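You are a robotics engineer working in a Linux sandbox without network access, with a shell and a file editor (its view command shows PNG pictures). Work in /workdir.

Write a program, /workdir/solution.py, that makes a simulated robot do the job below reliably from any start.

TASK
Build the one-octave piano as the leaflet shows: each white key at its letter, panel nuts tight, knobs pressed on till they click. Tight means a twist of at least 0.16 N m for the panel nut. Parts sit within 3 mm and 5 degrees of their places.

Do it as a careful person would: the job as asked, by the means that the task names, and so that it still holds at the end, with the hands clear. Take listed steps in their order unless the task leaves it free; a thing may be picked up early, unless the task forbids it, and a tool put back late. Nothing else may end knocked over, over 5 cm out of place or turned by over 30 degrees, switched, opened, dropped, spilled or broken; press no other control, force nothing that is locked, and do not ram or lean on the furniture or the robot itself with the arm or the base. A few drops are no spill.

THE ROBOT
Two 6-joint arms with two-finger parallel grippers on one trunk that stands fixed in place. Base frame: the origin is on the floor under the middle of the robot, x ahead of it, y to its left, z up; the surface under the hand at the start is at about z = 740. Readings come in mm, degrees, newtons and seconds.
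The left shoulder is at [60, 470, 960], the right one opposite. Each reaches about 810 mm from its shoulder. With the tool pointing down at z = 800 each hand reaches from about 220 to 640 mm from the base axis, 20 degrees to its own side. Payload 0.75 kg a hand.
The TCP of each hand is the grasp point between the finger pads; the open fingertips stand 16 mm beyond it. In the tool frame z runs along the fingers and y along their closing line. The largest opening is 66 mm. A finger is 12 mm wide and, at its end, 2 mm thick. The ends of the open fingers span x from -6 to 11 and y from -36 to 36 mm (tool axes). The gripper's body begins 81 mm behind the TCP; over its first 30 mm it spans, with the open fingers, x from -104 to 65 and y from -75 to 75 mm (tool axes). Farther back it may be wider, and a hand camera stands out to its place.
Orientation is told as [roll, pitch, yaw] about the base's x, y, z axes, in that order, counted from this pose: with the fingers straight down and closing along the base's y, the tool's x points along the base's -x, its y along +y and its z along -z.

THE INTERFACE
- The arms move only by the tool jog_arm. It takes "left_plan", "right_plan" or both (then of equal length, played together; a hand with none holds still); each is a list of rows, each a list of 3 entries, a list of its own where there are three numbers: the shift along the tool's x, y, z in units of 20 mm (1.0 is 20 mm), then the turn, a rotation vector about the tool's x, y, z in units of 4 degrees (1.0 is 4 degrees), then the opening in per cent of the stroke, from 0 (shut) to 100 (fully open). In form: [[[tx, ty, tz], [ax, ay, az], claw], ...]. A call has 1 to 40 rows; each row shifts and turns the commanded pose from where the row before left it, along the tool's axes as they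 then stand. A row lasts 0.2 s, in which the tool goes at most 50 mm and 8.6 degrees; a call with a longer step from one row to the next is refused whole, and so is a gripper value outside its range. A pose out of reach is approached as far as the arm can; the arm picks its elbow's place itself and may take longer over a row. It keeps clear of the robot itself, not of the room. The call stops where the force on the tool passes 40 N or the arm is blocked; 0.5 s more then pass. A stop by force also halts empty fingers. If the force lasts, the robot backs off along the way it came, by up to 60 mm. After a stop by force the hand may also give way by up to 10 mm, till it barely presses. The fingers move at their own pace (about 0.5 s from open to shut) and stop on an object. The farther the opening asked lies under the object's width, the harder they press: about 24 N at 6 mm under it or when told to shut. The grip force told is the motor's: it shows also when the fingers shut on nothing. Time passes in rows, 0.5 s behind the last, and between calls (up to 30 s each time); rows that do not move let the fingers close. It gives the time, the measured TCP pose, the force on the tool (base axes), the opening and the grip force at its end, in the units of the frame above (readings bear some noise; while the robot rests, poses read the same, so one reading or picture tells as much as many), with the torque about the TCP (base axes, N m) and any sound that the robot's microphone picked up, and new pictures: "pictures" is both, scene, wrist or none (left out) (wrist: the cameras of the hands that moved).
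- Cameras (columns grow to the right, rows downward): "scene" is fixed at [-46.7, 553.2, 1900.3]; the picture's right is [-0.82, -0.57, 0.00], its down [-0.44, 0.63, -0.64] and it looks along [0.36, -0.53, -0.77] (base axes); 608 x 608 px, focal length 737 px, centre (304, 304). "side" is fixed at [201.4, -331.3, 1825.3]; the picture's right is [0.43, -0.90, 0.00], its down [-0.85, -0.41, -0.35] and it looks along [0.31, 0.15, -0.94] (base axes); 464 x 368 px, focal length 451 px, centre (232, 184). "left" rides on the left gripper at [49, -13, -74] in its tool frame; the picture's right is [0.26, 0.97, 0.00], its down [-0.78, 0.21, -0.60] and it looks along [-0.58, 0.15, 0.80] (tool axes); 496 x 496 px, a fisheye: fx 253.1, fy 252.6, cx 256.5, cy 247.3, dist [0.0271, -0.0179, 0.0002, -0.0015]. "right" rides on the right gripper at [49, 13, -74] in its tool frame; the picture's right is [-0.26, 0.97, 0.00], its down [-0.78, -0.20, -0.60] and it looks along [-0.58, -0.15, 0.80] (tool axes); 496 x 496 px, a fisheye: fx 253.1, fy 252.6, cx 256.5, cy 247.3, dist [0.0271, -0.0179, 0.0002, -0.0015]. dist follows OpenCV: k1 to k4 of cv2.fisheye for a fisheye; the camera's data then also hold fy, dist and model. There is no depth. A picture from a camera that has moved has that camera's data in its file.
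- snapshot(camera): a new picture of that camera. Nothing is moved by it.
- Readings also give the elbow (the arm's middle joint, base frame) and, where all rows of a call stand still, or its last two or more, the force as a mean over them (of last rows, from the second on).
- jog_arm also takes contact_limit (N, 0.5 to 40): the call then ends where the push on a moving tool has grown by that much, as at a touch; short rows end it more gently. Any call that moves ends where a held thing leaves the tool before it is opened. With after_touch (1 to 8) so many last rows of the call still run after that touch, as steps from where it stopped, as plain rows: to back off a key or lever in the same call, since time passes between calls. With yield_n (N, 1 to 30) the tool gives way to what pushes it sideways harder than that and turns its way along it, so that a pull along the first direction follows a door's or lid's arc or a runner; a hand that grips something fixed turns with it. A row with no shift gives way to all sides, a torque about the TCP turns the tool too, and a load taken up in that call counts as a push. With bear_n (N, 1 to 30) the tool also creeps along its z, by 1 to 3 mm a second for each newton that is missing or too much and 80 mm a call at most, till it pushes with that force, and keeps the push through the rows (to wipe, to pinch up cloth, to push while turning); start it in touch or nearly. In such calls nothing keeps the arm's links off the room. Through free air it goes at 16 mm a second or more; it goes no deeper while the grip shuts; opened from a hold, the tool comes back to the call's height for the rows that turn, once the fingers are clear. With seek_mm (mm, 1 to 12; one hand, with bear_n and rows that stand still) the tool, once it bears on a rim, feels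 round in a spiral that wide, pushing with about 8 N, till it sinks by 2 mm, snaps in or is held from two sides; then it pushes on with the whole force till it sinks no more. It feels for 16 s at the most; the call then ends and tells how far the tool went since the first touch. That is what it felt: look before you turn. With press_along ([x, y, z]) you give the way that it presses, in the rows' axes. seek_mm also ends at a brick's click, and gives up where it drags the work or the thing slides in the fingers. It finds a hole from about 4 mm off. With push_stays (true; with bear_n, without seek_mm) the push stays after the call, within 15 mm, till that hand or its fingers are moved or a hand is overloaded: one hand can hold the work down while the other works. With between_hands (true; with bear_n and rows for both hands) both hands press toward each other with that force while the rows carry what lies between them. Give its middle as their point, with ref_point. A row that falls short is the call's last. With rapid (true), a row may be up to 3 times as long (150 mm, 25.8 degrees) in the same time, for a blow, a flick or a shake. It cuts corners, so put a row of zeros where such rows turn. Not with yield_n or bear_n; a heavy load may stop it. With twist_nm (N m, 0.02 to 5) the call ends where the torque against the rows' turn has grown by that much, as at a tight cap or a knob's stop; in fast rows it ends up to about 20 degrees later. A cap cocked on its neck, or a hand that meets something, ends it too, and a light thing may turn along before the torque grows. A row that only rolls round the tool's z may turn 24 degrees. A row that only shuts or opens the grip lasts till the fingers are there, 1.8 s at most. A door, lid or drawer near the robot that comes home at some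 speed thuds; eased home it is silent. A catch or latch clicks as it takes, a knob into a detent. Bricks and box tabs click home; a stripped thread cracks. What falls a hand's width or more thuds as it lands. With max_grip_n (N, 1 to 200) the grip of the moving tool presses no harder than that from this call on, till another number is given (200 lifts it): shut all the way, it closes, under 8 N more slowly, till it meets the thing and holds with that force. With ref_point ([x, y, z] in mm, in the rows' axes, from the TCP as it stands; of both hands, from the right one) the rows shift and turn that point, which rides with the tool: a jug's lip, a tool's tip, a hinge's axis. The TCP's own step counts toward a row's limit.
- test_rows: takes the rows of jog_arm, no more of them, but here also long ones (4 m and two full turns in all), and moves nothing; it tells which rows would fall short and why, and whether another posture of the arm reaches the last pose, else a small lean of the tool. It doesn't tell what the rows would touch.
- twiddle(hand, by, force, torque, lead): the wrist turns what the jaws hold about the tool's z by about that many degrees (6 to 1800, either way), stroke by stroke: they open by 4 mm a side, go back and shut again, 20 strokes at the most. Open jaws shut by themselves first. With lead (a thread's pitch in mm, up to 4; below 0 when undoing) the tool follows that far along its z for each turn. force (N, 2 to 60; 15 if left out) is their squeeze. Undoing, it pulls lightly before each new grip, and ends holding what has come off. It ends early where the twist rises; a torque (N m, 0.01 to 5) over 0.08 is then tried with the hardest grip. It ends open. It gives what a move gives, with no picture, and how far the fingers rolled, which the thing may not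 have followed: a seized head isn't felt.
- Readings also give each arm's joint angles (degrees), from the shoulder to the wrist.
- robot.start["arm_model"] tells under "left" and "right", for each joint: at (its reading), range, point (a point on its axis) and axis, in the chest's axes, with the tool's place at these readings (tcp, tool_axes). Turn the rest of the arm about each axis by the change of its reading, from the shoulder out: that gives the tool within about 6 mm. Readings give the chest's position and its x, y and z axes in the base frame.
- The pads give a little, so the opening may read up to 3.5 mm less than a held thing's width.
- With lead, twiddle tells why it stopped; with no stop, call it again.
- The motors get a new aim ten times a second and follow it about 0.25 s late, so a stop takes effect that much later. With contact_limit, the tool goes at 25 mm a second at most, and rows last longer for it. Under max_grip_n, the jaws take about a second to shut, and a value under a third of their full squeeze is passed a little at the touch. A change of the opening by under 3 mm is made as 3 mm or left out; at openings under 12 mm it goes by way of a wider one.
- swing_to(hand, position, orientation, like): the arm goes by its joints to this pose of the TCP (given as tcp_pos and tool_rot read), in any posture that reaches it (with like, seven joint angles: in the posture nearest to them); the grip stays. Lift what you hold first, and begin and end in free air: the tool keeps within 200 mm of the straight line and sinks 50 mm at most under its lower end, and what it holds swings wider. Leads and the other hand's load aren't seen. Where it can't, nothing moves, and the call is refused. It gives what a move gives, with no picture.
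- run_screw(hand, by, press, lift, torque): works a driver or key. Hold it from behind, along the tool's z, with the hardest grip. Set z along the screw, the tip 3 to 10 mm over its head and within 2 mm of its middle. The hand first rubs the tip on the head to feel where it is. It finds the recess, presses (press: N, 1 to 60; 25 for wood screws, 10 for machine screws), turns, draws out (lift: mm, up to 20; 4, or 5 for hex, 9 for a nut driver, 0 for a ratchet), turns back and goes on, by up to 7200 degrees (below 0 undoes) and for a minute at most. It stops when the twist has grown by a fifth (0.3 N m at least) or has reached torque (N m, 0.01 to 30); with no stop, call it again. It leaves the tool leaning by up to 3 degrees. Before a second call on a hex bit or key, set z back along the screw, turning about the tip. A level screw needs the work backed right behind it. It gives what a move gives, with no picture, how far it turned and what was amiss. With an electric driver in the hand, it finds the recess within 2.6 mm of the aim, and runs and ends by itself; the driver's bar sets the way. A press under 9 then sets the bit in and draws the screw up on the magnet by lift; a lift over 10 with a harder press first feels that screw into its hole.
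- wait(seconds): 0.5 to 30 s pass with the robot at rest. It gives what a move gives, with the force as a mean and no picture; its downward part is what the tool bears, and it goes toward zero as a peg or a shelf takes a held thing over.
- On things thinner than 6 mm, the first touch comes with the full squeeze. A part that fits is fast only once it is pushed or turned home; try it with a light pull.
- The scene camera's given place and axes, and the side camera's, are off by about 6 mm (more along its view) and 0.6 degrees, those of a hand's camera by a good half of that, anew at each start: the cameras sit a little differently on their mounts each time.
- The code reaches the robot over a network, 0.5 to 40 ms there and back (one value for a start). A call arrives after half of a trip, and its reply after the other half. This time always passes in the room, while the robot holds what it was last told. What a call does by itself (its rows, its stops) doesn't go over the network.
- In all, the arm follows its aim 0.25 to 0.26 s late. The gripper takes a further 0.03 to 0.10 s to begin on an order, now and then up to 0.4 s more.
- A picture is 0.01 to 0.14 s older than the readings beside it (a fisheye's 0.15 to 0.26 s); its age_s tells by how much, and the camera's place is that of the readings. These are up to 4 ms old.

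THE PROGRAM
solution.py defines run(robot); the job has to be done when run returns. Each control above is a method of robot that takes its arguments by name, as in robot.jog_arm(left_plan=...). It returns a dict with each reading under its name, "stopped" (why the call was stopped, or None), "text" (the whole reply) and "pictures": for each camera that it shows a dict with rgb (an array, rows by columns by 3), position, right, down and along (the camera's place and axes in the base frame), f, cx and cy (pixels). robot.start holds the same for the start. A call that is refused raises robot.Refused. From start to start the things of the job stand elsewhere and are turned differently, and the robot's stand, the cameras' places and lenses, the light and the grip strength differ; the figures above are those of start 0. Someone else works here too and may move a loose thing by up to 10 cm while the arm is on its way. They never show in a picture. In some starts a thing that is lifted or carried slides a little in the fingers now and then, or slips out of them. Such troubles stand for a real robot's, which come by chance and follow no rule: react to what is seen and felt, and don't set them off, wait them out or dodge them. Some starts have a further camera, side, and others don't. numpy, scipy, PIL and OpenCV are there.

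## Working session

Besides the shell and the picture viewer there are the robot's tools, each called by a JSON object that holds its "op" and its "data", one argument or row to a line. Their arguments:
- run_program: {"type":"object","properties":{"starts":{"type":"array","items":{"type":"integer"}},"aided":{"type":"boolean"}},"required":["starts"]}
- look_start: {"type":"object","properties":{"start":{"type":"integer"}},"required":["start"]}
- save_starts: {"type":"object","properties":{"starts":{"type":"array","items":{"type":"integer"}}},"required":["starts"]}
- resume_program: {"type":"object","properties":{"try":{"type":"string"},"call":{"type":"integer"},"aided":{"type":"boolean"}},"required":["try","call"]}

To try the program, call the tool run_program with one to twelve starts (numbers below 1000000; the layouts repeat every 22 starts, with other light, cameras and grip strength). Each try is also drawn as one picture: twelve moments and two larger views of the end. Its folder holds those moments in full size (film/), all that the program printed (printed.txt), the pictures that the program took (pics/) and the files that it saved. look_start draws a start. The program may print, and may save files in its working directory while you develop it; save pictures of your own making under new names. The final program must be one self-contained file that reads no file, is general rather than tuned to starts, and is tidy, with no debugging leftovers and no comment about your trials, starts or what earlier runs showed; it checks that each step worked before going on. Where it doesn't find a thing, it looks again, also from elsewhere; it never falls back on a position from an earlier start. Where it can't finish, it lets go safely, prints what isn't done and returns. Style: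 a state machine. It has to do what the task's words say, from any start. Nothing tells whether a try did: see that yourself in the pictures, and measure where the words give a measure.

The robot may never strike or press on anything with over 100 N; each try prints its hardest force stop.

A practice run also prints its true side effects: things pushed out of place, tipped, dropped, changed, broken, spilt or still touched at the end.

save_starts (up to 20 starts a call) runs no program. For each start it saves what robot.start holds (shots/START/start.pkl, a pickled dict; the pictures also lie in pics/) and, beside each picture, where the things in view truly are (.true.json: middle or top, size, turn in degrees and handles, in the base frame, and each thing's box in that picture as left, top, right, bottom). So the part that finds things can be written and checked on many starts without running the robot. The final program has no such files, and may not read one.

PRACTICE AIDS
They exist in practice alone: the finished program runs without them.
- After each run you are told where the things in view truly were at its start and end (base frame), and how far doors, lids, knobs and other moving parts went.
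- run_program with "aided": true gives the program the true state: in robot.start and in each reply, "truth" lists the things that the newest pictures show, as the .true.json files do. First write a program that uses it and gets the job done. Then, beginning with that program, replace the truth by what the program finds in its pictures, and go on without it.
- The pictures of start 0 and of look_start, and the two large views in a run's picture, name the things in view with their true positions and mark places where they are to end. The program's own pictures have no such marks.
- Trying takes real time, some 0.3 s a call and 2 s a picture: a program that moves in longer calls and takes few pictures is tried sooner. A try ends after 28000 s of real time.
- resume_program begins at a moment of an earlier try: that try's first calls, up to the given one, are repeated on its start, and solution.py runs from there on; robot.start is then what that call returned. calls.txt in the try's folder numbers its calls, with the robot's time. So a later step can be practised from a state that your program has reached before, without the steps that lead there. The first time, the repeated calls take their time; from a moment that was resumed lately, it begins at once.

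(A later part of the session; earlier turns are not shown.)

```bash
cd /workdir; ls; wc -l lib/*.py; cat lib/00_head.py lib/10_shapes.py lib/15_kit.py
```

```text
lib
old
pics
runs
shots
solution.py
src
start0
tmp
tools
    90 lib/00_head.py
   139 lib/10_shapes.py
   130 lib/15_kit.py
   309 lib/20_vision.py
    34 lib/30_arm_model.py
   395 lib/40_world.py
   169 lib/50_arm.py
   330 lib/60_plan.py
   438 lib/70_job.py
  2034 total
"""Build the one-octave piano with two soft arms, steered by the hand cameras.

The program knows the shapes of the kit.  It finds them in the pictures of the hands, keeps
their poses and the errors of the arms in one Kalman filter, and closes every grasp and every
fit by looking again.  Lengths are mm and angles degrees; poses are 4 x 4 matrices.
"""
import enum
import functools
import itertools
import math
import re
from collections import Counter, namedtuple

import cv2
import numpy as np
from numpy.lib.stride_tricks import sliding_window_view
from scipy.linalg import block_diag
from scipy.ndimage import gaussian_filter1d, uniform_filter1d
from scipy.optimize import least_squares, linear_sum_assignment
from scipy.spatial.transform import Rotation

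TABLE_Z = 740.0


# ---------------------------------------------------------------- poses

def frame(R=None, p=(0, 0, 0)):
    T = np.eye(4)
    if R is not None:
        T[:3, :3] = R
    T[:3, 3] = p
    return T


def shift(x=0.0, y=0.0, z=0.0):
    return frame(None, (x, y, z))


def turn(axis, angle):
    c, s = math.cos(math.radians(angle)), math.sin(math.radians(angle))
    i, j = (axis + 1) % 3, (axis + 2) % 3
    T = np.eye(4)
    T[i, i], T[i, j], T[j, i], T[j, j] = c, -s, s, c
    return T


def inv(T):
    return frame(T[:3, :3].T, -T[:3, :3].T @ T[:3, 3])


def apply(T, X):
    return np.asarray(X) @ T[:3, :3].T + T[:3, 3]


def twist(v):
    """The pose of a shift and a rotation vector."""
    return frame(cv2.Rodrigues(np.radians(np.array(v[3:], float)))[0], v[:3])


def untwist(T):
    return np.concatenate([T[:3, 3], Rotation.from_matrix(T[:3, :3]).as_rotvec(degrees=True)])


def adjoint(T):
    """Turns a small twist of the frame T into the same motion of the frame that T is given in."""
    R, A = T[:3, :3], np.zeros((6, 6))
    A[:3, :3] = A[3:, 3:] = R
    A[:3, 3:] = np.radians(np.cross(T[:3, 3], R.T).T)
    return A


def on_table(x, y, yaw, z=0.0):
    return shift(x, y, TABLE_Z + z) @ turn(2, yaw)


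def yaw_of(T):
    return math.degrees(math.atan2(T[1, 0], T[0, 0]))


def tilt_of(T):
    return math.degrees(math.acos(np.clip(T[2, 2], -1, 1)))


def norm(v, axis=-1):
    return np.linalg.norm(v, axis=axis)


DOWN = turn(1, 180)


# ---------------------------------------------------------------- shapes

PAINT = dict(table=(120, 124, 124), ivory=(205, 202, 188), ink=(45, 45, 48), black=(34, 34, 36), lead=(85, 90, 102),
             wood=(150, 102, 58), navy=(52, 62, 88), felt=(110, 38, 38), pot=(30, 85, 55), steel=(150, 155, 165),
             shaft=(95, 95, 105), white=(195, 195, 190), pcb=(45, 120, 68), rubber=(140, 140, 140), hole=(22, 24, 28),
             socket=(60, 58, 48), brass=(150, 118, 35), red=(170, 45, 42), yellow=(190, 155, 35), green=(40, 135, 72))
FACE_SHADE = (0.58, 0.58, 0.58, 0.58, 0.3, 1.0)
SHADOW_TRUST, MIRRORED = 0.25, np.array([125, 123, 115])


class Shape:
    """A solid of boxes and upright posts, with painted strokes on its top faces."""

    def __init__(self, boxes=(), posts=(), strokes=(), pitch=2.5, shade=FACE_SHADE):
        self.recipe = boxes, posts, strokes
        self.boxes = np.array([b[:6] for b in boxes], np.float32).reshape(-1, 3, 2)
        self.posts = np.array([p[:5] for p in posts], np.float32).reshape(-1, 5)
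        self.strokes = [(np.array(s[0], np.float32), s[1], s[2]) for s in strokes]
        self.faces = np.array([np.multiply(PAINT[s[-1]], k) for s in (*boxes, *posts, *strokes) for k in shade])
        self.glossy = np.flatnonzero([b[-1] == 'black' for b in boxes])
        corners = [self.boxes[:, :, 0], self.boxes[:, :, 1]]
        for sign, z in ((-1, 3), (1, 4)):
            corners.append(np.c_[self.posts[:, :2] + sign * self.posts[:, 2:3], self.posts[:, z]])
        self.lo, self.hi = np.vstack(corners).min(0), np.vstack(corners).max(0)
        self.middle, self.radius = (self.lo + self.hi) / 2, float(norm(self.hi - self.lo)) / 2
        self.round, self.edges = not boxes, self.sample_edges(pitch)

    def sample_edges(self, pitch):
        """Rows of point, tangent, the normals of the two faces, post radius (outlines only) and trust."""
        out, axes = [], np.eye(3)

        def add(P, t, n1, n2, radius=0, trust=1):
            out.append(np.hstack([P] + [np.broadcast_to(v, (len(P), len(np.atleast_1d(v).T))) for v in (t, n1, n2, radius, trust)]))

        def spread(length):
            n = max(1, int(round(length / pitch)))
            return ((np.arange(n) + 0.5) / n)[:, None]

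        for box in self.boxes:
            flat = box[2, 1] - box[2, 0] < 0.2
            for a, b, c in ((0, 1, 2), (1, 0, 2), (2, 0, 1)):
                for sb, sc in ((0, 0), (0, 1), (1, 0), (1, 1)):
                    if not (flat and (a == 2 or sc == 0)):
                        start = axes[a] * box[a, 0] + axes[b] * box[b, sb] + axes[c] * box[c, sc]
                        span = box[a, 1] - box[a, 0]
                        add(start + spread(span) * span * axes[a], axes[a], axes[b] * (2 * sb - 1), axes[c] * (2 * sc - 1),
                            trust=SHADOW_TRUST if c == 2 and sc == 0 else 1)
        for x, y, r, z0, z1 in self.posts:
            a = 2 * np.pi * spread(max(8 * pitch, 4 * np.pi * r))
            out_dir, round_dir = np.c_[np.cos(a), np.sin(a), 0 * a], np.c_[-np.sin(a), np.cos(a), 0 * a]
            add([x, y, z1] + r * out_dir, round_dir, out_dir, axes[2])
            if z1 - z0 > 0.2:
                add([x, y, z0] + r * out_dir, round_dir, out_dir, out_dir, trust=SHADOW_TRUST)
                for side in (-r, r):
                    add([x, y, z0] + spread(2 * (z1 - z0)) * (z1 - z0) * axes[2], axes[2], 0 * axes[2], 0 * axes[2], side)
        for lines, _, z in self.strokes:
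            for x0, y0, x1, y1 in lines:
                d = np.array([x1 - x0, y1 - y0, 0])
                add([x0, y0, z] + spread(1.5 * np.linalg.norm(d)) * d, d / np.linalg.norm(d), axes[2], axes[2])
        return np.vstack(out)

    def colours(self, eye):
        """The colour of every face from this eye point; glossy ones mirror the room at a grazing view."""
        faces, boxes = self.faces.reshape(-1, 6, 3).copy(), self.boxes[self.glossy]
        facing = np.abs(eye[:, None] - boxes).reshape(-1, 6) / norm(eye - boxes.mean(2))[:, None]
        faces[self.glossy] += MIRRORED * (1 - facing.clip(0, 1)[..., None]) ** 5
        return faces.reshape(-1, 3)

    def outline(self, eye):
        """Edge points, tangents and trust of the edges that may show from this eye point."""
        E = self.edges
        P, view = E[:, :3].copy(), eye - E[:, :3]
        rim = E[:, 12] != 0
        level = np.maximum(np.hypot(view[rim, 0], view[rim, 1]), 1e-6)[:, None]
        lean = np.clip(np.abs(E[rim, 12:13]) / level, 0, 1)
        toward = view[rim, :2] / level
        P[rim, :2] += E[rim, 12:13] * np.sqrt(1 - lean ** 2) * toward[:, ::-1] * (-1, 1) + np.abs(E[rim, 12:13]) * lean * toward
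        keep = np.flatnonzero(rim | ((view * E[:, 6:9]).sum(1) > 0) | ((view * E[:, 9:12]).sum(1) > 0))
        return P[keep], E[keep, 3:6], E[keep, 13]

    def cast(self, eye, rays):
        """Distance to the first hit of each ray and the face that it hits (6 numbers a solid, top last)."""
        n, eye = len(rays), eye.astype(np.float32)
        far, face = np.full(n, np.inf, np.float32), np.zeros(n, int)
        D = np.where(np.abs(rays) < 1e-7, 1e-7, rays).astype(np.float32).T.copy()
        step = 1 / D

        def slab(lo, hi, step):
            a, b = (lo - eye)[:, None] * step, (hi - eye)[:, None] * step
            near = np.minimum(a, b)
            enter = near.max(0)
            return near, enter, (enter < np.maximum(a, b).min(0)) & (enter > 0)

        a, b = (self.lo - eye)[:, None] * step, (self.hi - eye)[:, None] * step
        sel = np.flatnonzero(np.maximum(np.minimum(a, b).max(0), 0) < np.maximum(a, b).min(0))
        if not len(sel):
            return far, face
        D, step = D[:, sel], step[:, sel]
        t, f = far[sel], face[sel]
        for i, box in enumerate(self.boxes):
            near, enter, hit = slab(box[:, 0], box[:, 1], step)
            k = np.flatnonzero(hit & (enter < t))
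            axis = near[:, k].argmax(0)
            t[k], f[k] = enter[k], 6 * i + 2 * axis + (D[axis, k] < 0)
        level = D[0] ** 2 + D[1] ** 2
        for i, (x, y, r, z0, z1) in enumerate(self.posts, len(self.boxes)):
            ex, ey = x - eye[0], y - eye[1]
            room = r * r * level - (ex * D[1] - ey * D[0]) ** 2
            k = np.flatnonzero(room > 0)
            mid, half = (ex * D[0, k] + ey * D[1, k]) / level[k], np.sqrt(room[k]) / level[k]
            a, b = (z0 - eye[2]) * step[2, k], (z1 - eye[2]) * step[2, k]
            cap = np.minimum(a, b)
            enter = np.maximum(mid - half, cap)
            hit = (enter < np.minimum(mid + half, np.maximum(a, b))) & (enter > 0) & (enter < t[k])
            t[k[hit]], f[k[hit]] = enter[hit], 6 * i + 5 * (cap >= mid - half)[hit]
        if self.strokes:
            X = eye[:, None] + D * np.minimum(t, 1e4)
            for i, (lines, width, z) in enumerate(self.strokes, len(self.boxes) + len(self.posts)):
                lo, hi = lines.reshape(-1, 2).min(0) - width, lines.reshape(-1, 2).max(0) + width
                k = np.flatnonzero((np.abs(X[2] - z) < 0.05) & (X[0] > lo[0]) & (X[0] < hi[0]) & (X[1] > lo[1]) & (X[1] < hi[1]))
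                f[k[stroke_distance(X[:2, k].T, lines) < width / 2]] = 6 * i + 5
        far[sel], face[sel] = t, f
        return far, face

    def distance(self, X):
        """How far each point lies from the solid; below 0 inside."""
        X = X[:, None]
        box = np.maximum(self.boxes[:, :, 0] - X, X - self.boxes[:, :, 1])
        x, y, r, z0, z1 = self.posts.T
        post = np.stack([np.hypot(X[..., 0] - x, X[..., 1] - y) - r, np.maximum(z0 - X[..., 2], X[..., 2] - z1)], -1)
        return np.hstack([norm(np.maximum(d, 0)) + np.minimum(d.max(2), 0) for d in (box, post)]).min(1)


def stroke_distance(X, lines):
    d, rel = lines[:, 2:] - lines[:, :2], X[:, None] - lines[:, :2]
    u = np.clip((rel * d).sum(2) / (d * d).sum(1), 0, 1)
    return np.linalg.norm(rel - u[..., None] * d, axis=2).min(1, initial=1e9)


# ---------------------------------------------------------------- the kit
# Every part has its origin in the middle of its underside, x toward the high notes and y toward the rear.

def arc(x, y, a, b, start, stop, n):
    return [(x + a * math.cos(t), y + b * math.sin(t)) for t in np.radians(np.linspace(start, stop, n + 1))]


def segments(paths, x=0.0, y=0.0, scale=1.0):
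    return [(x + scale * a[0], y + scale * a[1], x + scale * b[0], y + scale * b[1])
            for path in paths for a, b in zip(path, path[1:])]


GLYPHS = dict(C=[arc(0.2, 0, 5.1, 5.7, 35, 325, 10)],
              D=[[(-4.6, 5.7), (-4.6, -5.7), *arc(-0.5, 0, 5.6, 5.7, -90, 90, 6), (-4.6, 5.7)]],
              E=[[(5.2, 5.7), (-4.4, 5.7), (-4.4, -5.7), (5.2, -5.7)], [(-4.4, 0), (3.9, 0)]],
              F=[[(5, 5.7), (-3.4, 5.7), (-3.4, -5.7)], [(-3.4, -0.7), (4.8, -0.7)]],
              G=[[*arc(0.1, 0, 5.3, 5.7, 38, 315, 10), (5, -3.6), (5, -0.6), (0.8, -0.6)]],
              A=[[(-5.1, -5.8), (-0.7, 5.7), (0.7, 5.7), (5.1, -5.8)], [(-3.5, -2.3), (3.5, -2.3)]],
              B=[[(-4.7, 5.7), (-4.7, -5.7), *arc(1.7, -2.7, 3.3, 3, -90, 90, 4), (-4.7, 0.3)],
                 [*arc(1.4, 3, 3, 2.7, -90, 90, 4), (-4.7, 5.7)]])
LETTERS = 'CDEFGABC'
LETTER_X = 23.6 * (np.arange(8) - 3.5)
PIN_X = np.r_[-94.4 + 14.16 * (np.arange(5) + 0.5), -23.6 + 94.4 / 7 * (np.arange(7) + 0.5), 77.88]
WHITE_PINS, BLACK_PINS = (0, 2, 4, 5, 7, 9, 11, 12), (1, 3, 6, 8, 10)
SHAFT_X = dict(red=-50.1, yellow=0.0, green=50.1)
FLOOR_Z, RAIL_Z, DECK_Z, POST_Z = 12.0, 21.5, 47.0, 66.0
KEY_HEIGHT, PANEL_HEIGHT = 12.5, 8.0
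SHAFT_Y, STUD_X, STUD_Y, KEY_Z = 67.9, 107.0, 52.0, 20.35
KEY_PINS = ((45.3, 34.0), (-5.7, 28.5))


def case_shape():
    boxes = [(-118, 118, -82, 82, 3, FLOOR_Z, 'navy'), (-97, 97, -82, -77.8, FLOOR_Z, 18.1, 'navy'),
             (-97, 97, 76, 82, FLOOR_Z, DECK_Z, 'navy'), (-97, 97, 37.8, 52.9, FLOOR_Z, RAIL_Z, 'felt')]
    posts = []
    for side, x in ((-1, (-118, -97)), (1, (97, 118))):
        boxes += [(*x, -82, 21.8, FLOOR_Z, 27.9, 'wood'), (*x, 21.8, 82, FLOOR_Z, DECK_Z, 'wood')]
        posts += [(side * STUD_X, STUD_Y, 2.5, DECK_Z, POST_Z, 'steel'), (side * 70, -44.3, 2.4, FLOOR_Z, 18.2, 'white')]
    for x in SHAFT_X.values():
        boxes.append((x - 6.4, x + 6.4, SHAFT_Y - 6.4, SHAFT_Y + 6.4, FLOOR_Z, 41, 'pot'))
        posts.append((x, SHAFT_Y, 2.95, 41, POST_Z, 'shaft'))
    letters = [(segments(GLYPHS[c], x, -62.2, 0.975), 2.8, FLOOR_Z, 'white') for c, x in zip(LETTERS, LETTER_X)]
    return Shape(boxes, posts, letters)


def white_shape(i):
    x, h = PIN_X[WHITE_PINS[i]] - LETTER_X[i], KEY_HEIGHT
    half = 6.5 if i < 3 else 6.3
    body = [(-11.3, 11.3, -64, -24.9, 0, h, 'ivory'), (x - half, x + half, -24.9, 64.4, 0, h, 'ivory')]
    if i == 7:
        body = [(-11.3, 11.3, -64, 64.4, 0, h, 'ivory')]
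    return Shape(body + [(x - 5.3, x + 5.3, 38.2, 51.2, h, 25.3, 'lead'), (x - 2.5, x + 2.5, 54.3, 59.3, h, h + 0.02, 'socket')],
                 [], [(segments(GLYPHS[LETTERS[i]], 0, -51, 0.93), 1.7, h, 'ink')])


def black_shape():
    return Shape([(-5.85, 5.85, -44, 44, 0, KEY_HEIGHT, 'black'), (-5.35, 5.35, -43, 5.7, KEY_HEIGHT, 22.2, 'black'),
                  (-5.3, 5.3, 18.2, 31.2, KEY_HEIGHT, 25.3, 'lead')])


def board_shape():
    return Shape([(-94, 94, -19.5, 19.5, 0, 1.5, 'pcb'), (-92.5, 92.5, 2.7, 15.1, 1.5, 9.5, 'rubber')],
                 [(x, -11.4, 2.85, 1.5, 1.52, 'table') for x in (-70, 70)])


def panel_shape():
    h = PANEL_HEIGHT
    holes = [(x, -1, 3.5, h, h + 0.02, 'hole') for x in (-STUD_X, STUD_X)]
    holes += [(x, 15, 3.75, h, h + 0.02, 'hole') for x in SHAFT_X.values()]
    rings = [(segments([arc(x, 15, 11.25, 11.25, 0, 360, 20)]), 2.5, h, paint) for paint, x in SHAFT_X.items()]
    return Shape([(-118, 118, -29, 29, 0, h, 'navy')], holes, rings)


def nut_shape():
    return Shape([], [(0, 0, 11.4, 2.9, 13.35, 'brass'), (0, 0, 3.3, 13.35, 13.37, 'socket'), (0, 0, 6, 0, 2.9, 'brass')], pitch=2)


def knob_shape(paint):
    return Shape([], [(0, 0, 9.35, 0, 14.6, paint), (0, 0, 8.1, 14.6, 16.6, paint)], pitch=2, shade=[0.85] * 6)


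class Part:
    """A piece of the kit, its seat in the case, and its sockets: each with how high above the seat it meets its pin."""

    def __init__(self, name, kind, shape, seat=None, sockets=()):
        self.name, self.kind, self.shape, self.seat = name, kind, shape, seat
        self.sockets, self.meets = np.reshape(sockets, (-1, 3)) * (1, 1, 0), np.reshape(sockets, (-1, 3))[:, 2]


def key(name, kind, shape, x, y, pin_x):
    return Part(name, kind, shape, shift(x, y, KEY_Z), [(pin_x - x, pin_y - y, top - KEY_Z) for pin_y, top in KEY_PINS])


def cap(name, kind, shape, x, y):
    return Part(name, kind, shape, shift(x, y, DECK_Z + PANEL_HEIGHT), [(0, 0, POST_Z - DECK_Z - PANEL_HEIGHT)])


WHITE_NAMES = ('key C', 'key D', 'key E', 'key F', 'key G', 'key A', 'key B', 'wide key C')
CASE = Part('case', 'case', case_shape())
BOARD = Part('contact board', 'board', board_shape(), shift(0, -32.9, 10.8), [(x, -11.4, 7.4) for x in (-70, 70)])
WHITES = [key(name, 'white', white_shape(i), LETTER_X[i], -11.5, PIN_X[WHITE_PINS[i]]) for i, name in enumerate(WHITE_NAMES)]
BLACKS = [key(f'black key {n}', 'black', black_shape(), PIN_X[i], 8.5, PIN_X[i]) for n, i in enumerate(BLACK_PINS, 1)]
PANEL = Part('top panel', 'panel', panel_shape(), shift(0, 53, DECK_Z), [(x, -1, POST_Z - DECK_Z) for x in (-STUD_X, STUD_X)])
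NUTS = [cap(f'{name} nut', 'nut', nut_shape(), x, STUD_Y) for name, x in (('left', -STUD_X), ('right', STUD_X))]
KNOBS = [cap(f'{paint} knob', paint, knob_shape(paint), x, SHAFT_Y) for paint, x in SHAFT_X.items()]
LEAFLET = [BOARD, *WHITES, *BLACKS, PANEL, *NUTS, *KNOBS]
BATTEN_HEIGHT = 14.0
BATTENS = Shape([(x - 6, x + 6, -25, 25, -BATTEN_HEIGHT, 0, 'wood') for x in (-75, 75)] + [(-69, 69, -8, 8, -BATTEN_HEIGHT, -9, 'wood')])
PINS = Shape([], [(x, y, 1.7, FLOOR_Z, top, 'steel') for x in PIN_X for y, top in KEY_PINS])
WALL = Shape([(-500, 500, -200, 0, 0, 500, 'white')], pitch=500)
LEAFLET_STAND = Shape([(0.45 * z, 250, -270, 270, z, z + 40, 'white') for z in range(40, 280, 40)], pitch=500)


@functools.cache
def assembled(parts):
    """The case with these parts in their seats, as one shape."""
    boxes, posts, strokes = (list(solids) for solids in CASE.shape.recipe)
    for part in parts:
        x, y, z = part.seat[:3, 3]
        boxes += [(*np.add(b[:6], (x, x, y, y, z, z)), b[6]) for b in part.shape.recipe[0]]
        posts += [(*np.add(p[:5], (x, y, 0, z, z)), p[5]) for p in part.shape.recipe[1]]
        strokes += [(np.add(s[0], (x, y, x, y)), s[1], s[2] + z, s[3]) for s in part.shape.recipe[2]]
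    return Shape(boxes, posts, strokes)


def tail_x(part):
    """How far the tail of a white key lies beside its middle."""
    return part.shape.boxes[-1, 0].mean() if part.kind == 'white' else 0.0
```

```bash
cd /workdir; cat lib/70_job.py
```

```text
# ---------------------------------------------------------------- the job

State = enum.Enum('State', 'SURVEY CHOOSE FIND CLEAR PULL PICK SET_DOWN FIT SCREW PRESS CHECK RECOVER FINISH')
PARK = dict(left=shift(300, 400, 950) @ DOWN, right=shift(330, -400, 950) @ DOWN)
VIEWPOINTS = dict(right=((380, -170), (490, -200), (540, -340), (560, -480), (370, -480), (290, -340), (280, -150)),
                  left=((380, 70), (490, 110), (590, 210), (450, 250), (310, 230), (280, 60)))
ANCHORS = dict(right=(((550, -160), 10), ((550, -160), 50), ((450, -170), 0), ((560, -260), 30), ((500, -100), -30), ((380, -170), 0)),
               left=(((440, 20), -50), ((440, 20), -90), ((520, 100), -80), ((350, -20), -25), ((440, 20), -20), ((350, -20), -70)))
FINGERTIPS = TIP + [(-25, 0, 0), (25, 0, 0)]
NUDGED = np.array([0.7, 0.7, 0, 0, 0, 0.3])
HEAD_SWING, SIDESTEPS = 0.9, (0, 0, 0.6, -0.6, 1.1, -1.1)
STROKE, THREAD_PITCH, THREAD_LENGTH, TIGHT = 130.0, 1.0, 6.5, 0.2


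class Job:
    """The state machine.  Each state is a method that does one step, checks it and names the next state."""

    def __init__(self, robot):
        self.world = World({side: inverse(side, Arm.reading(robot.start, side)) for side in SHOULDER})
        self.arms = {side: Arm(robot, self.world, side) for side in SHOULDER}
        self.planner = Planner(self.world)
        self.todo, self.fast, self.state = list(LEAFLET), set(), State.SURVEY
        self.arm = self.thing = self.leg = self.tug = self.seat = None
        self.count = Counter()

    def step(self):
        try:
            self.state = getattr(self, self.state.name.lower())()
        except Trouble as trouble:
            print(f'{self.todo[0].name if self.todo else "end"}: {trouble}')
            self.trace('TROUBLE', trouble)
            self.state = State.RECOVER

    # ---- helpers

    @property
    def held(self):
        return self.thing if self.thing is not None and self.arm is not None and self.thing.parent is self.arm.hand else None

    def spent(self, what, limit):
        """Count one more attempt for the present part; True if that is one too many."""
        self.count[self.todo[0], what] += 1
        return self.count[self.todo[0], what] > limit

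    def use(self, side):
        """Take this arm into use, with the other one out of its way."""
        if self.arm is not None and self.arm.side != side:
            self.travel(PARK[self.arm.side])
        self.arm = self.arms[side]
        return self.arm

    def travel(self, goal, picture=False):
        arm = self.arm
        way = self.planner.way(arm.side, goal, arm.opening if self.held is None else arm.gap, self.held)
        if not arm.aim_known or arm.rows_sent > 150:
            arm.move(way[0], step=10, free=False)
            arm.regain_aim()
        arm.move(*way, picture=picture)
        if not arm.aim_known:
            arm.regain_aim()
            arm.move(goal, picture=picture)
        if norm(arm.miss(goal)) > 15:
            raise Trouble(f'the {arm.side} hand did not get where it was sent')

    def look(self, focus=None):
        view = self.arm.view()
        view.hide_hand(self.arm.hand.mount, self.arm.gap)
        if self.held:
            self.world.loosen(self.held, 0.1 * SLIDING, inv(self.held.local) @ shift(*TIP))
        self.world.look(self.arm.hand, view, focus)
        return view, self.arm.hand.camera

    def viewpoint(self, side, place, yaw, height):
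        return self.planner.within_reach(side, shift(*place, TABLE_Z + height) @ turn(2, yaw) @ DOWN)

    def look_from(self, side, place, yaw, height, focus=None):
        self.use(side).opening = Arm.FULL_GAP
        self.travel(self.viewpoint(side, place, yaw, height), picture=True)
        return self.look(focus)

    def look_at(self, thing, yaw, height):
        """Look at the place of a thing with the nearer hand."""
        place = (thing.pose[:3, 3] - 0.4 * height * turn(2, yaw)[:3, 0])[:2]
        self.look_from('right' if norm(place - SHOULDER['right'][:2]) < 640 else 'left', place, yaw, height, thing if thing.found else None)

    def look_over(self, thing, grip):
        """Look at a thing from above its grip; True if it is as planned."""
        arm, planned, part = self.arm, thing.pose, thing.part
        arm.opening = Arm.FULL_GAP
        self.travel(self.planner.hover(arm.side, planned @ grip.tool, arm.opening), picture=True)
        self.look(thing)
        if thing.parent is None and thing.agreement < 0.4 and not self.spent('doubt', 1):
            self.world.lose(thing)
        return thing.found and thing.part is part and norm(apply(thing.pose, skin(part.shape)) - apply(planned, skin(part.shape))).max() < 12

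    def come_down(self, thing, grip, opening):
        """Put the open fingers round a thing and shut them."""
        arm, goal = self.arm, thing.pose @ grip.tool
        arm.opening, above = opening, arm.rocked(raised(goal, 25), -3)
        arm.move(frame(above[:3, :3], (*above[:2, 3], arm.pose[2, 3] - 4)), above, step=8)
        for tolerance in (1.5, 2.2, 3.0):
            for notches, height in ((-2, 15), (-1, 6), (0, 0)):
                arm.step_to(arm.rocked(raised(goal, height), notches))
            self.trace('down', arm.miss(goal) @ goal[:3, :3])
            if norm(arm.miss(goal, FINGERTIPS)).max() < tolerance:
                return self.shut(grip)
            arm.move(above, step=8, free=False)
        raise Trouble(f'the fingers did not get down round the {thing.part.name}')

    def shut(self, grip):
        self.arm.set_opening(0)
        if not grip.width - 4.5 < self.arm.gap < grip.span + 2.5:
            raise Trouble(f'the fingers shut to {self.arm.gap:.1f} mm')

    def let_go(self, parent, play):
        """Open the fingers a little and leave the held part where it is."""
        self.world.attach(self.held, parent)
        self.arm.set_opening(self.leg.grip.width + play)
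        self.arm.move(raised(self.arm.pose, 14), step=4, free=False)

    def over_seat(self, height):
        """The tool's pose that has the held part at this height over its seat, a white key's head swung clear of its neighbour."""
        thing, part = self.thing, self.thing.part
        swing = turn(2, HEAD_SWING * np.clip((height - 7) / 4, 0, 1) * (part.kind == 'white'))
        pose = self.world.case.pose @ raised(self.seat, height) @ shift(*part.sockets[0]) @ swing @ shift(*-part.sockets[0])
        return self.arm.rocked(pose @ inv(thing.local), min(0, (part.meets.max() - height) / 5), apply(thing.local, part.sockets.mean(0)))

    def socket_offsets(self):
        """How far each socket of the part is from its place, in the case's axes."""
        part = self.thing.part
        return apply(inv(self.world.case.pose @ part.seat) @ self.thing.pose, part.sockets) - part.sockets

    def ease_down(self, start, end):
        """Lower the held part in small steps and look; True if its sockets have come along."""
        heights = np.linspace(start, end, int((start - end) / 1.6) + 2)[1:]
        for height in heights:
            self.arm.follow([self.over_seat(height)], picture=height == heights[-1], free=False)
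            self.trace(height)
        self.look(self.thing)
        self.trace('sockets', self.socket_offsets().ravel())
        return (self.socket_offsets()[:, 2] < np.maximum(self.thing.part.meets - 2, end + 2)).all()

    def on_axis(self, height, sigma):
        """Note that the nut or knob is on its post, at about this height."""
        case = self.world.case
        self.world.put(self.thing, case.pose @ raised(self.thing.part.seat, height), (0.2, 0.2, sigma, 0.3, 0.3, 0), case)

    def coaxial(self, height, roll):
        """The tool's pose that has the fingers' ends on the post's axis, this high over the seat, at this angle of the last joint."""
        tool = self.world.case.pose @ raised(self.thing.part.seat, height + TIP[2]) @ DOWN
        return tool @ turn(2, roll - self.arm.hand.readings_for(tool)[5])

    def tighten(self):
        """Turn on slowly against the twist; give the twist that was read at least twice."""
        arm, twists = self.arm, [0.0, 0.0]
        while len(twists) < 7 and sorted(twists)[-2] < 1.2 * TIGHT:
            arm.roll_to(arm.hand.q[5] + 2.5, 1)
            twists.append(arm.torque)
        self.trace('twists', twists)
        return sorted(twists)[-2]

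    def trace(self, *a):
        pass

    # ---- states

    def survey(self):
        """Learn where each camera sits and how each hand stands, and look over the table with both."""
        world = self.world
        for arm in self.arms.values():
            arm.regain_aim()
        self.arms['left'].move(PARK['left'])
        for side, places in VIEWPOINTS.items():
            arm, views = self.use(side), []
            for place in places[::-1]:
                arm.move(self.viewpoint(side, place, 0, 190), step=30, picture=True)
                views.append(arm.view())
            arm.hand.mount = calibrate_mount(views, inv(forward(side, arm.hand.q)) @ views[-1].told, arm.gap)
            for place, yaw in ANCHORS[side]:
                self.look_from(side, place, yaw, 190)
                if arm.hand.anchored:
                    break
            else:
                return State.FINISH
            shots = [self.look_from(side, p, 0, 190) for p in (*np.add(place, np.outer((0.25, 0.6), np.subtract(places[0], place))), *places)]
            if side == 'right':
                world.find_wall(shots[4:])
        self.seek([CASE, *LEAFLET], [(-60, 150)])
        return State.CHOOSE

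    def seek(self, parts, outlooks):
        """Look for these parts round where they were last seen, then all over the table; True once all are found."""
        def missing():
            return [t for t in map(self.world.thing, parts) if not t.found]

        for thing, outlook in itertools.product([t for t in missing() if t.local is not None], outlooks):
            if not thing.found:
                self.look_at(thing, *outlook)
        sides = sorted(VIEWPOINTS, key=lambda side: side != self.arm.side)
        for outlook, side in itertools.product(outlooks, sides):
            for place in VIEWPOINTS[side]:
                if missing():
                    self.look_from(side, place, *outlook)
        return not missing()

    def find(self):
        """Search for the case or the next part."""
        return State.CHOOSE if self.seek([CASE, self.todo[0]], [(0, 140), (-60, 150), (60, 170)]) else State.FINISH

    def choose(self):
        """Decide what the next part needs: a search, a nearer case or a pick."""
        if not self.todo or self.spent('choice', 25):
            return State.FINISH
        part, world = self.todo[0], self.world
        self.thing = self.planner.handiest(part)
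        if not (world.case.found and self.thing.found):
            return State.FIND
        world.note_fixtures()
        excess = self.planner.stretch(world.case.pose[None], self.todo if part is PANEL else [part])[0] - EASY_REACH
        excess = 0 if self.thing.parent is world.case else excess - 38 * (part is BOARD) + 6 * (part is PANEL)
        self.tug = self.planner.pull(self.todo) if excess > 12 and not self.spent('pull', 8) else None
        if self.tug:
            return State.PULL
        self.leg = self.planner.leg(self.thing)
        return State.PICK if self.leg and excess < (12 if part is PANEL else 45) else State.CLEAR

    def clear(self):
        """Move away what keeps the hands from the next part, or the case from the arm."""
        if not self.spent('clearing', 6):
            clearing = self.planner.clearing(self.thing, self.todo)
            if clearing:
                self.thing, self.leg = clearing
                return State.PICK
            self.tug = None if self.leg else self.planner.make_room(self.thing)
            if self.tug:
                return State.PULL
        if self.leg:
            return State.PICK
        if self.spent('second look', 3):
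            return State.FINISH
        self.look_at(self.thing, 60 * self.count[self.todo[0], 'second look'] - 120, 110)
        return State.CHOOSE

    def pull(self):
        """Slide the case by one of its walls."""
        arm, case = self.use('right'), self.world.case
        grip, opening, poses = self.tug
        planned = case.pose
        if not self.look_over(case, grip):
            return State.CHOOSE
        self.come_down(case, grip, opening)
        start, tip = case.pose, apply(arm.pose, TIP)
        arm.move(*[start @ inv(planned) @ T @ grip.tool for T in poses[:TUG_STEPS]], step=7, free=False)
        arm.follow([frame((start @ inv(planned) @ poses[:TUG_STEPS][-1] @ grip.tool)[:3, :3], arm.pose[:3, 3])], free=False)
        moved = (apply(arm.pose, TIP) - tip) * (1, 1, 0)
        arm.set_opening(opening)
        self.world.put(case, self.planner.slide(start, apply(grip.tool, TIP)[:2], yaw_of(frame(np.outer(moved, (1, 0, 0)))), norm(moved) / 28)[-1],
                       (5, 5, 0.05, 0.02, 0.02, 3))
        arm.move(raised(arm.pose, 20), step=6, free=False)
        self.look_from('right', case.pose[:2, 3] - (30, 20), 0, 130, case)
        return State.CHOOSE

    def pick(self):
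        """Take the part."""
        arm, thing, grip = self.use(self.leg.side), self.thing, self.leg.grip
        if not self.look_over(thing, grip):
            return State.CHOOSE
        if self.leg.spot is None and not thing.recognised and not self.spent('reading', 3):
            self.look_from(arm.side, apply(thing.pose, (0, -30, 0))[:2], 40 * self.count[thing.part, 'reading'] - 80, 80, thing)
            return State.CHOOSE
        self.come_down(thing, grip, self.leg.opening)
        askew = grip.span != grip.width
        seen = untwist(inv(arm.pose @ shift(*TIP)) @ thing.pose @ grip.tool @ shift(*TIP)) * (1, 0, 1, 0, 1, 0)
        self.world.put(thing, arm.pose @ shift(*TIP) @ twist(seen) @ shift(*-TIP) @ inv(grip.held), np.zeros(6), arm.hand)
        self.world.loosen(thing, GRIPPED * (5 if askew else 1), grip.held @ shift(*TIP))
        arm.move(raised(arm.pose, 10), step=4, free=False)
        return State.FIT if self.leg.spot is None else State.SET_DOWN

    def set_down(self):
        """Lay the held part on a free spot of the table."""
        arm, thing, spot = self.arm, self.thing, self.leg.spot
        self.travel(raised(spot, 32) @ inv(thing.local), picture=True)
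        self.look(thing)
        for notches, height in ((-2.5, 20), (-1.5, 11), (-0.5, 4), (0, -0.5)):
            arm.step_to(arm.rocked(raised(spot, height) @ inv(thing.local), notches), free=height > 0)
        self.let_go(None, 9)
        self.world.put(thing, on_table(*thing.pose[:2, 3], yaw_of(thing.pose)), (1.5, 1.5, 0.05, 0.02, 0.02, 1.5))
        return State.CHOOSE

    def fit(self):
        """Line the held part up over its pins by sight and lower it onto them."""
        arm, thing, world = self.arm, self.thing, self.world
        part, meet = thing.part, thing.part.meets.max()
        seat = self.seat = self.planner.fitting(thing, self.leg.grip)[0]
        self.travel(self.over_seat(meet + 18), picture=True)
        planned = world.case.pose
        self.look(thing)
        arm.clicks = 0
        for sidestep in SIDESTEPS:
            if not world.case.found or norm(untwist(inv(planned) @ world.case.pose)) > 12:
                raise Trouble('the case is not where it was')
            if tilt_of(inv(self.leg.grip.held) @ inv(thing.local)) > (6 if thing.shape.round else 12):
                raise Trouble('it has slid in the fingers')
            self.seat = shift(sidestep) @ seat
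            for height in (12, 7, 2, -2):
                arm.step_to(self.over_seat(meet + height), picture=height == 7, free=height > 0)
                self.trace(meet + height)
                if height == 7:
                    self.look(thing)
            world.loosen(world.case, NUDGED)
            if self.ease_down(meet - 2, meet - 5):
                if thing.shape.round:
                    return State.SCREW if part.kind == 'nut' else State.PRESS
                if self.ease_down(meet - 5, min(self.planner.fitting(thing, self.leg.grip)[1], meet - 6)):
                    self.let_go(world.case, RELEASE)
                    world.put(thing, world.case.pose @ part.seat, (0.6, 0.6, 0.6, 0.4, 0.6, 0.5), world.case)
                    return State.CHECK
            arm.move(self.over_seat(meet + 17), step=4, picture=True, free=False)
            world.loosen(world.case, NUDGED)
            self.look(thing)
        raise Trouble('it does not go onto its pins')

    def screw(self):
        """Run the nut down its stud by one stroke of the wrist, and tighten it when the twist rises."""
        arm, nut = self.arm, self.thing
        if self.spent('stroke', 30):
            return State.FINISH
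        if not self.held:
            arm.roll_to(-STROKE, 22, picture=True)
            self.look(nut)
            goal = self.coaxial(self.socket_offsets()[0, 2] + 4, -STROKE)
            self.trace('nut', self.socket_offsets()[0], 'miss', arm.miss(goal, (0, 0, 16)) @ goal[:3, :3])
            if norm(self.socket_offsets()[0, :2]) > 3:
                raise Trouble('it is not on its stud')
            if norm(arm.miss(goal, (0, 0, 16))) > 1.3:
                for notches, height in ((-2, 9), (-1, 5), (0, 0)):
                    arm.step_to(arm.rocked(raised(goal, height), notches), free=height > 0)
                self.trace('   centred', arm.miss(goal, (0, 0, 16)) @ goal[:3, :3])
            self.shut(self.leg.grip)
        height, start = self.socket_offsets()[0, 2], arm.hand.q[5]
        self.on_axis(height, 0.6)
        if height > THREAD_LENGTH - 1.2:
            arm.push(arm.pose, 7)
        if not arm.roll_to(STROKE, 8, THREAD_PITCH, twist_nm=0.14) and arm.gap > self.leg.grip.width - 4.5:
            if self.tighten() > TIGHT or (height < 1.5 and self.spent('tightening', 2)):
                self.fast.add(nut.part)
        self.on_axis(max(0, height - THREAD_PITCH * (arm.hand.q[5] - start) / 360), 0.6)
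        self.world.loosen(self.world.case, NUDGED)
        arm.push(arm.pose, 0)
        arm.set_opening(self.leg.grip.width + 10)
        return State.CHECK if nut.part in self.fast else State.SCREW

    def press(self):
        """Push the knob down its shaft till it clicks: as it is held, or else with the fingertips on its top."""
        arm, knob = self.arm, self.thing
        height = self.socket_offsets()[0, 2]
        if not self.held:
            arm.opening = 0
            top = self.coaxial(height + knob.shape.hi[2], arm.hand.q[5]) @ shift(-TIP[0])
            self.travel(arm.rocked(raised(top, 22), -3))
            for notches, above in ((-2, 13), (-1, 5), (0, 0)):
                arm.step_to(arm.rocked(raised(top, above), notches), free=above > 0)
        home = raised(arm.pose, -height)
        for force in range(6, 37, 3):
            if arm.clicks or arm.thrust > 34 or not arm.push(home, force):
                break
            self.trace('push', force, arm.reply['right_contact_force'], arm.miss(home))
        if arm.clicks:
            self.fast.add(knob.part)
        arm.push(arm.pose, 0)
        if self.held:
            self.let_go(self.world.case, 9)
        self.on_axis(0, 1.5)
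        return State.CHECK

    def check(self):
        """See from above that the part is in its seat; go on with it if it is not, or not fast."""
        arm, thing, world = self.arm, self.thing, self.world
        part, hand = thing.part, arm.pose
        arm.move(raised(hand, 14), step=7, free=False)
        arm.opening = Arm.FULL_GAP
        arm.move(self.planner.hover(arm.side, frame(hand[:3, :3], (thing.pose @ self.leg.grip.held)[:3, 3]), arm.opening), picture=True)
        world.loosen(world.case, NUDGED)
        self.look(thing)
        off = self.socket_offsets()
        self.trace('seated', untwist(inv(part.seat) @ thing.local), '%.2f/%d' % (thing.agreement, thing.edges))
        if thing.shape.round and norm(off[0, :2]) < 3 and off[0, 2] < part.meets[0] - 2:
            if part.kind == 'nut' and (part not in self.fast or off[0, 2] > 2):
                self.fast.discard(part)
                grip = self.planner.turning_grip(thing)
                if self.look_over(thing, grip):
                    self.come_down(thing, grip, grip.width + 10)
                    world.attach(thing, arm.hand)
                    return State.SCREW
                return State.FINISH if self.spent('nut look', 5) else State.CHECK
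            if part not in self.fast:
                return State.FINISH if self.spent('press', 3) else State.PRESS
        elif norm(off).max() > 2.8 or tilt_of(thing.local) > 4:
            return State.CHOOSE
        self.todo.pop(0)
        return State.CHOOSE

    def recover(self):
        """Get the hand free and see what has become of the part."""
        arm, thing, world = self.arm, self.thing, self.world
        if self.spent('recovery', 8):
            return State.FINISH
        world.loosen(world.case, 3 * NUDGED)
        if self.held and arm.gap < self.leg.grip.width - 4.5:
            world.lose(thing)
        if not self.held:
            arm.set_opening(max(arm.opening, arm.gap + 5))
        arm.move(raised(arm.pose, 25), step=5, picture=True, free=False)
        self.look(self.held)
        if self.held:
            self.leg = self.planner.aside(thing, [(0, *self.leg[:3])]) or self.leg._replace(spot=None)
            return State.FINISH if self.leg.spot is None else State.SET_DOWN
        return State.CHECK if thing is not None and thing.parent is world.case else State.CHOOSE

    def finish(self):
        """Let go of what is still held, and take the hands away."""
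        try:
            if self.held and self.leg.spot is not None:
                self.set_down()
            elif self.held:
                self.let_go(self.world.case, RELEASE)
            for side in sorted(PARK, key=lambda side: side != self.arm.side):
                self.use(side)
                self.travel(PARK[side])
        except Trouble as trouble:
            print(trouble)
        print('Not done: ' + ', '.join(part.name for part in self.todo) if self.todo else 'The piano is built.')


def run(robot):
    job = Job(robot)
    while job.state:
        job.step()
```

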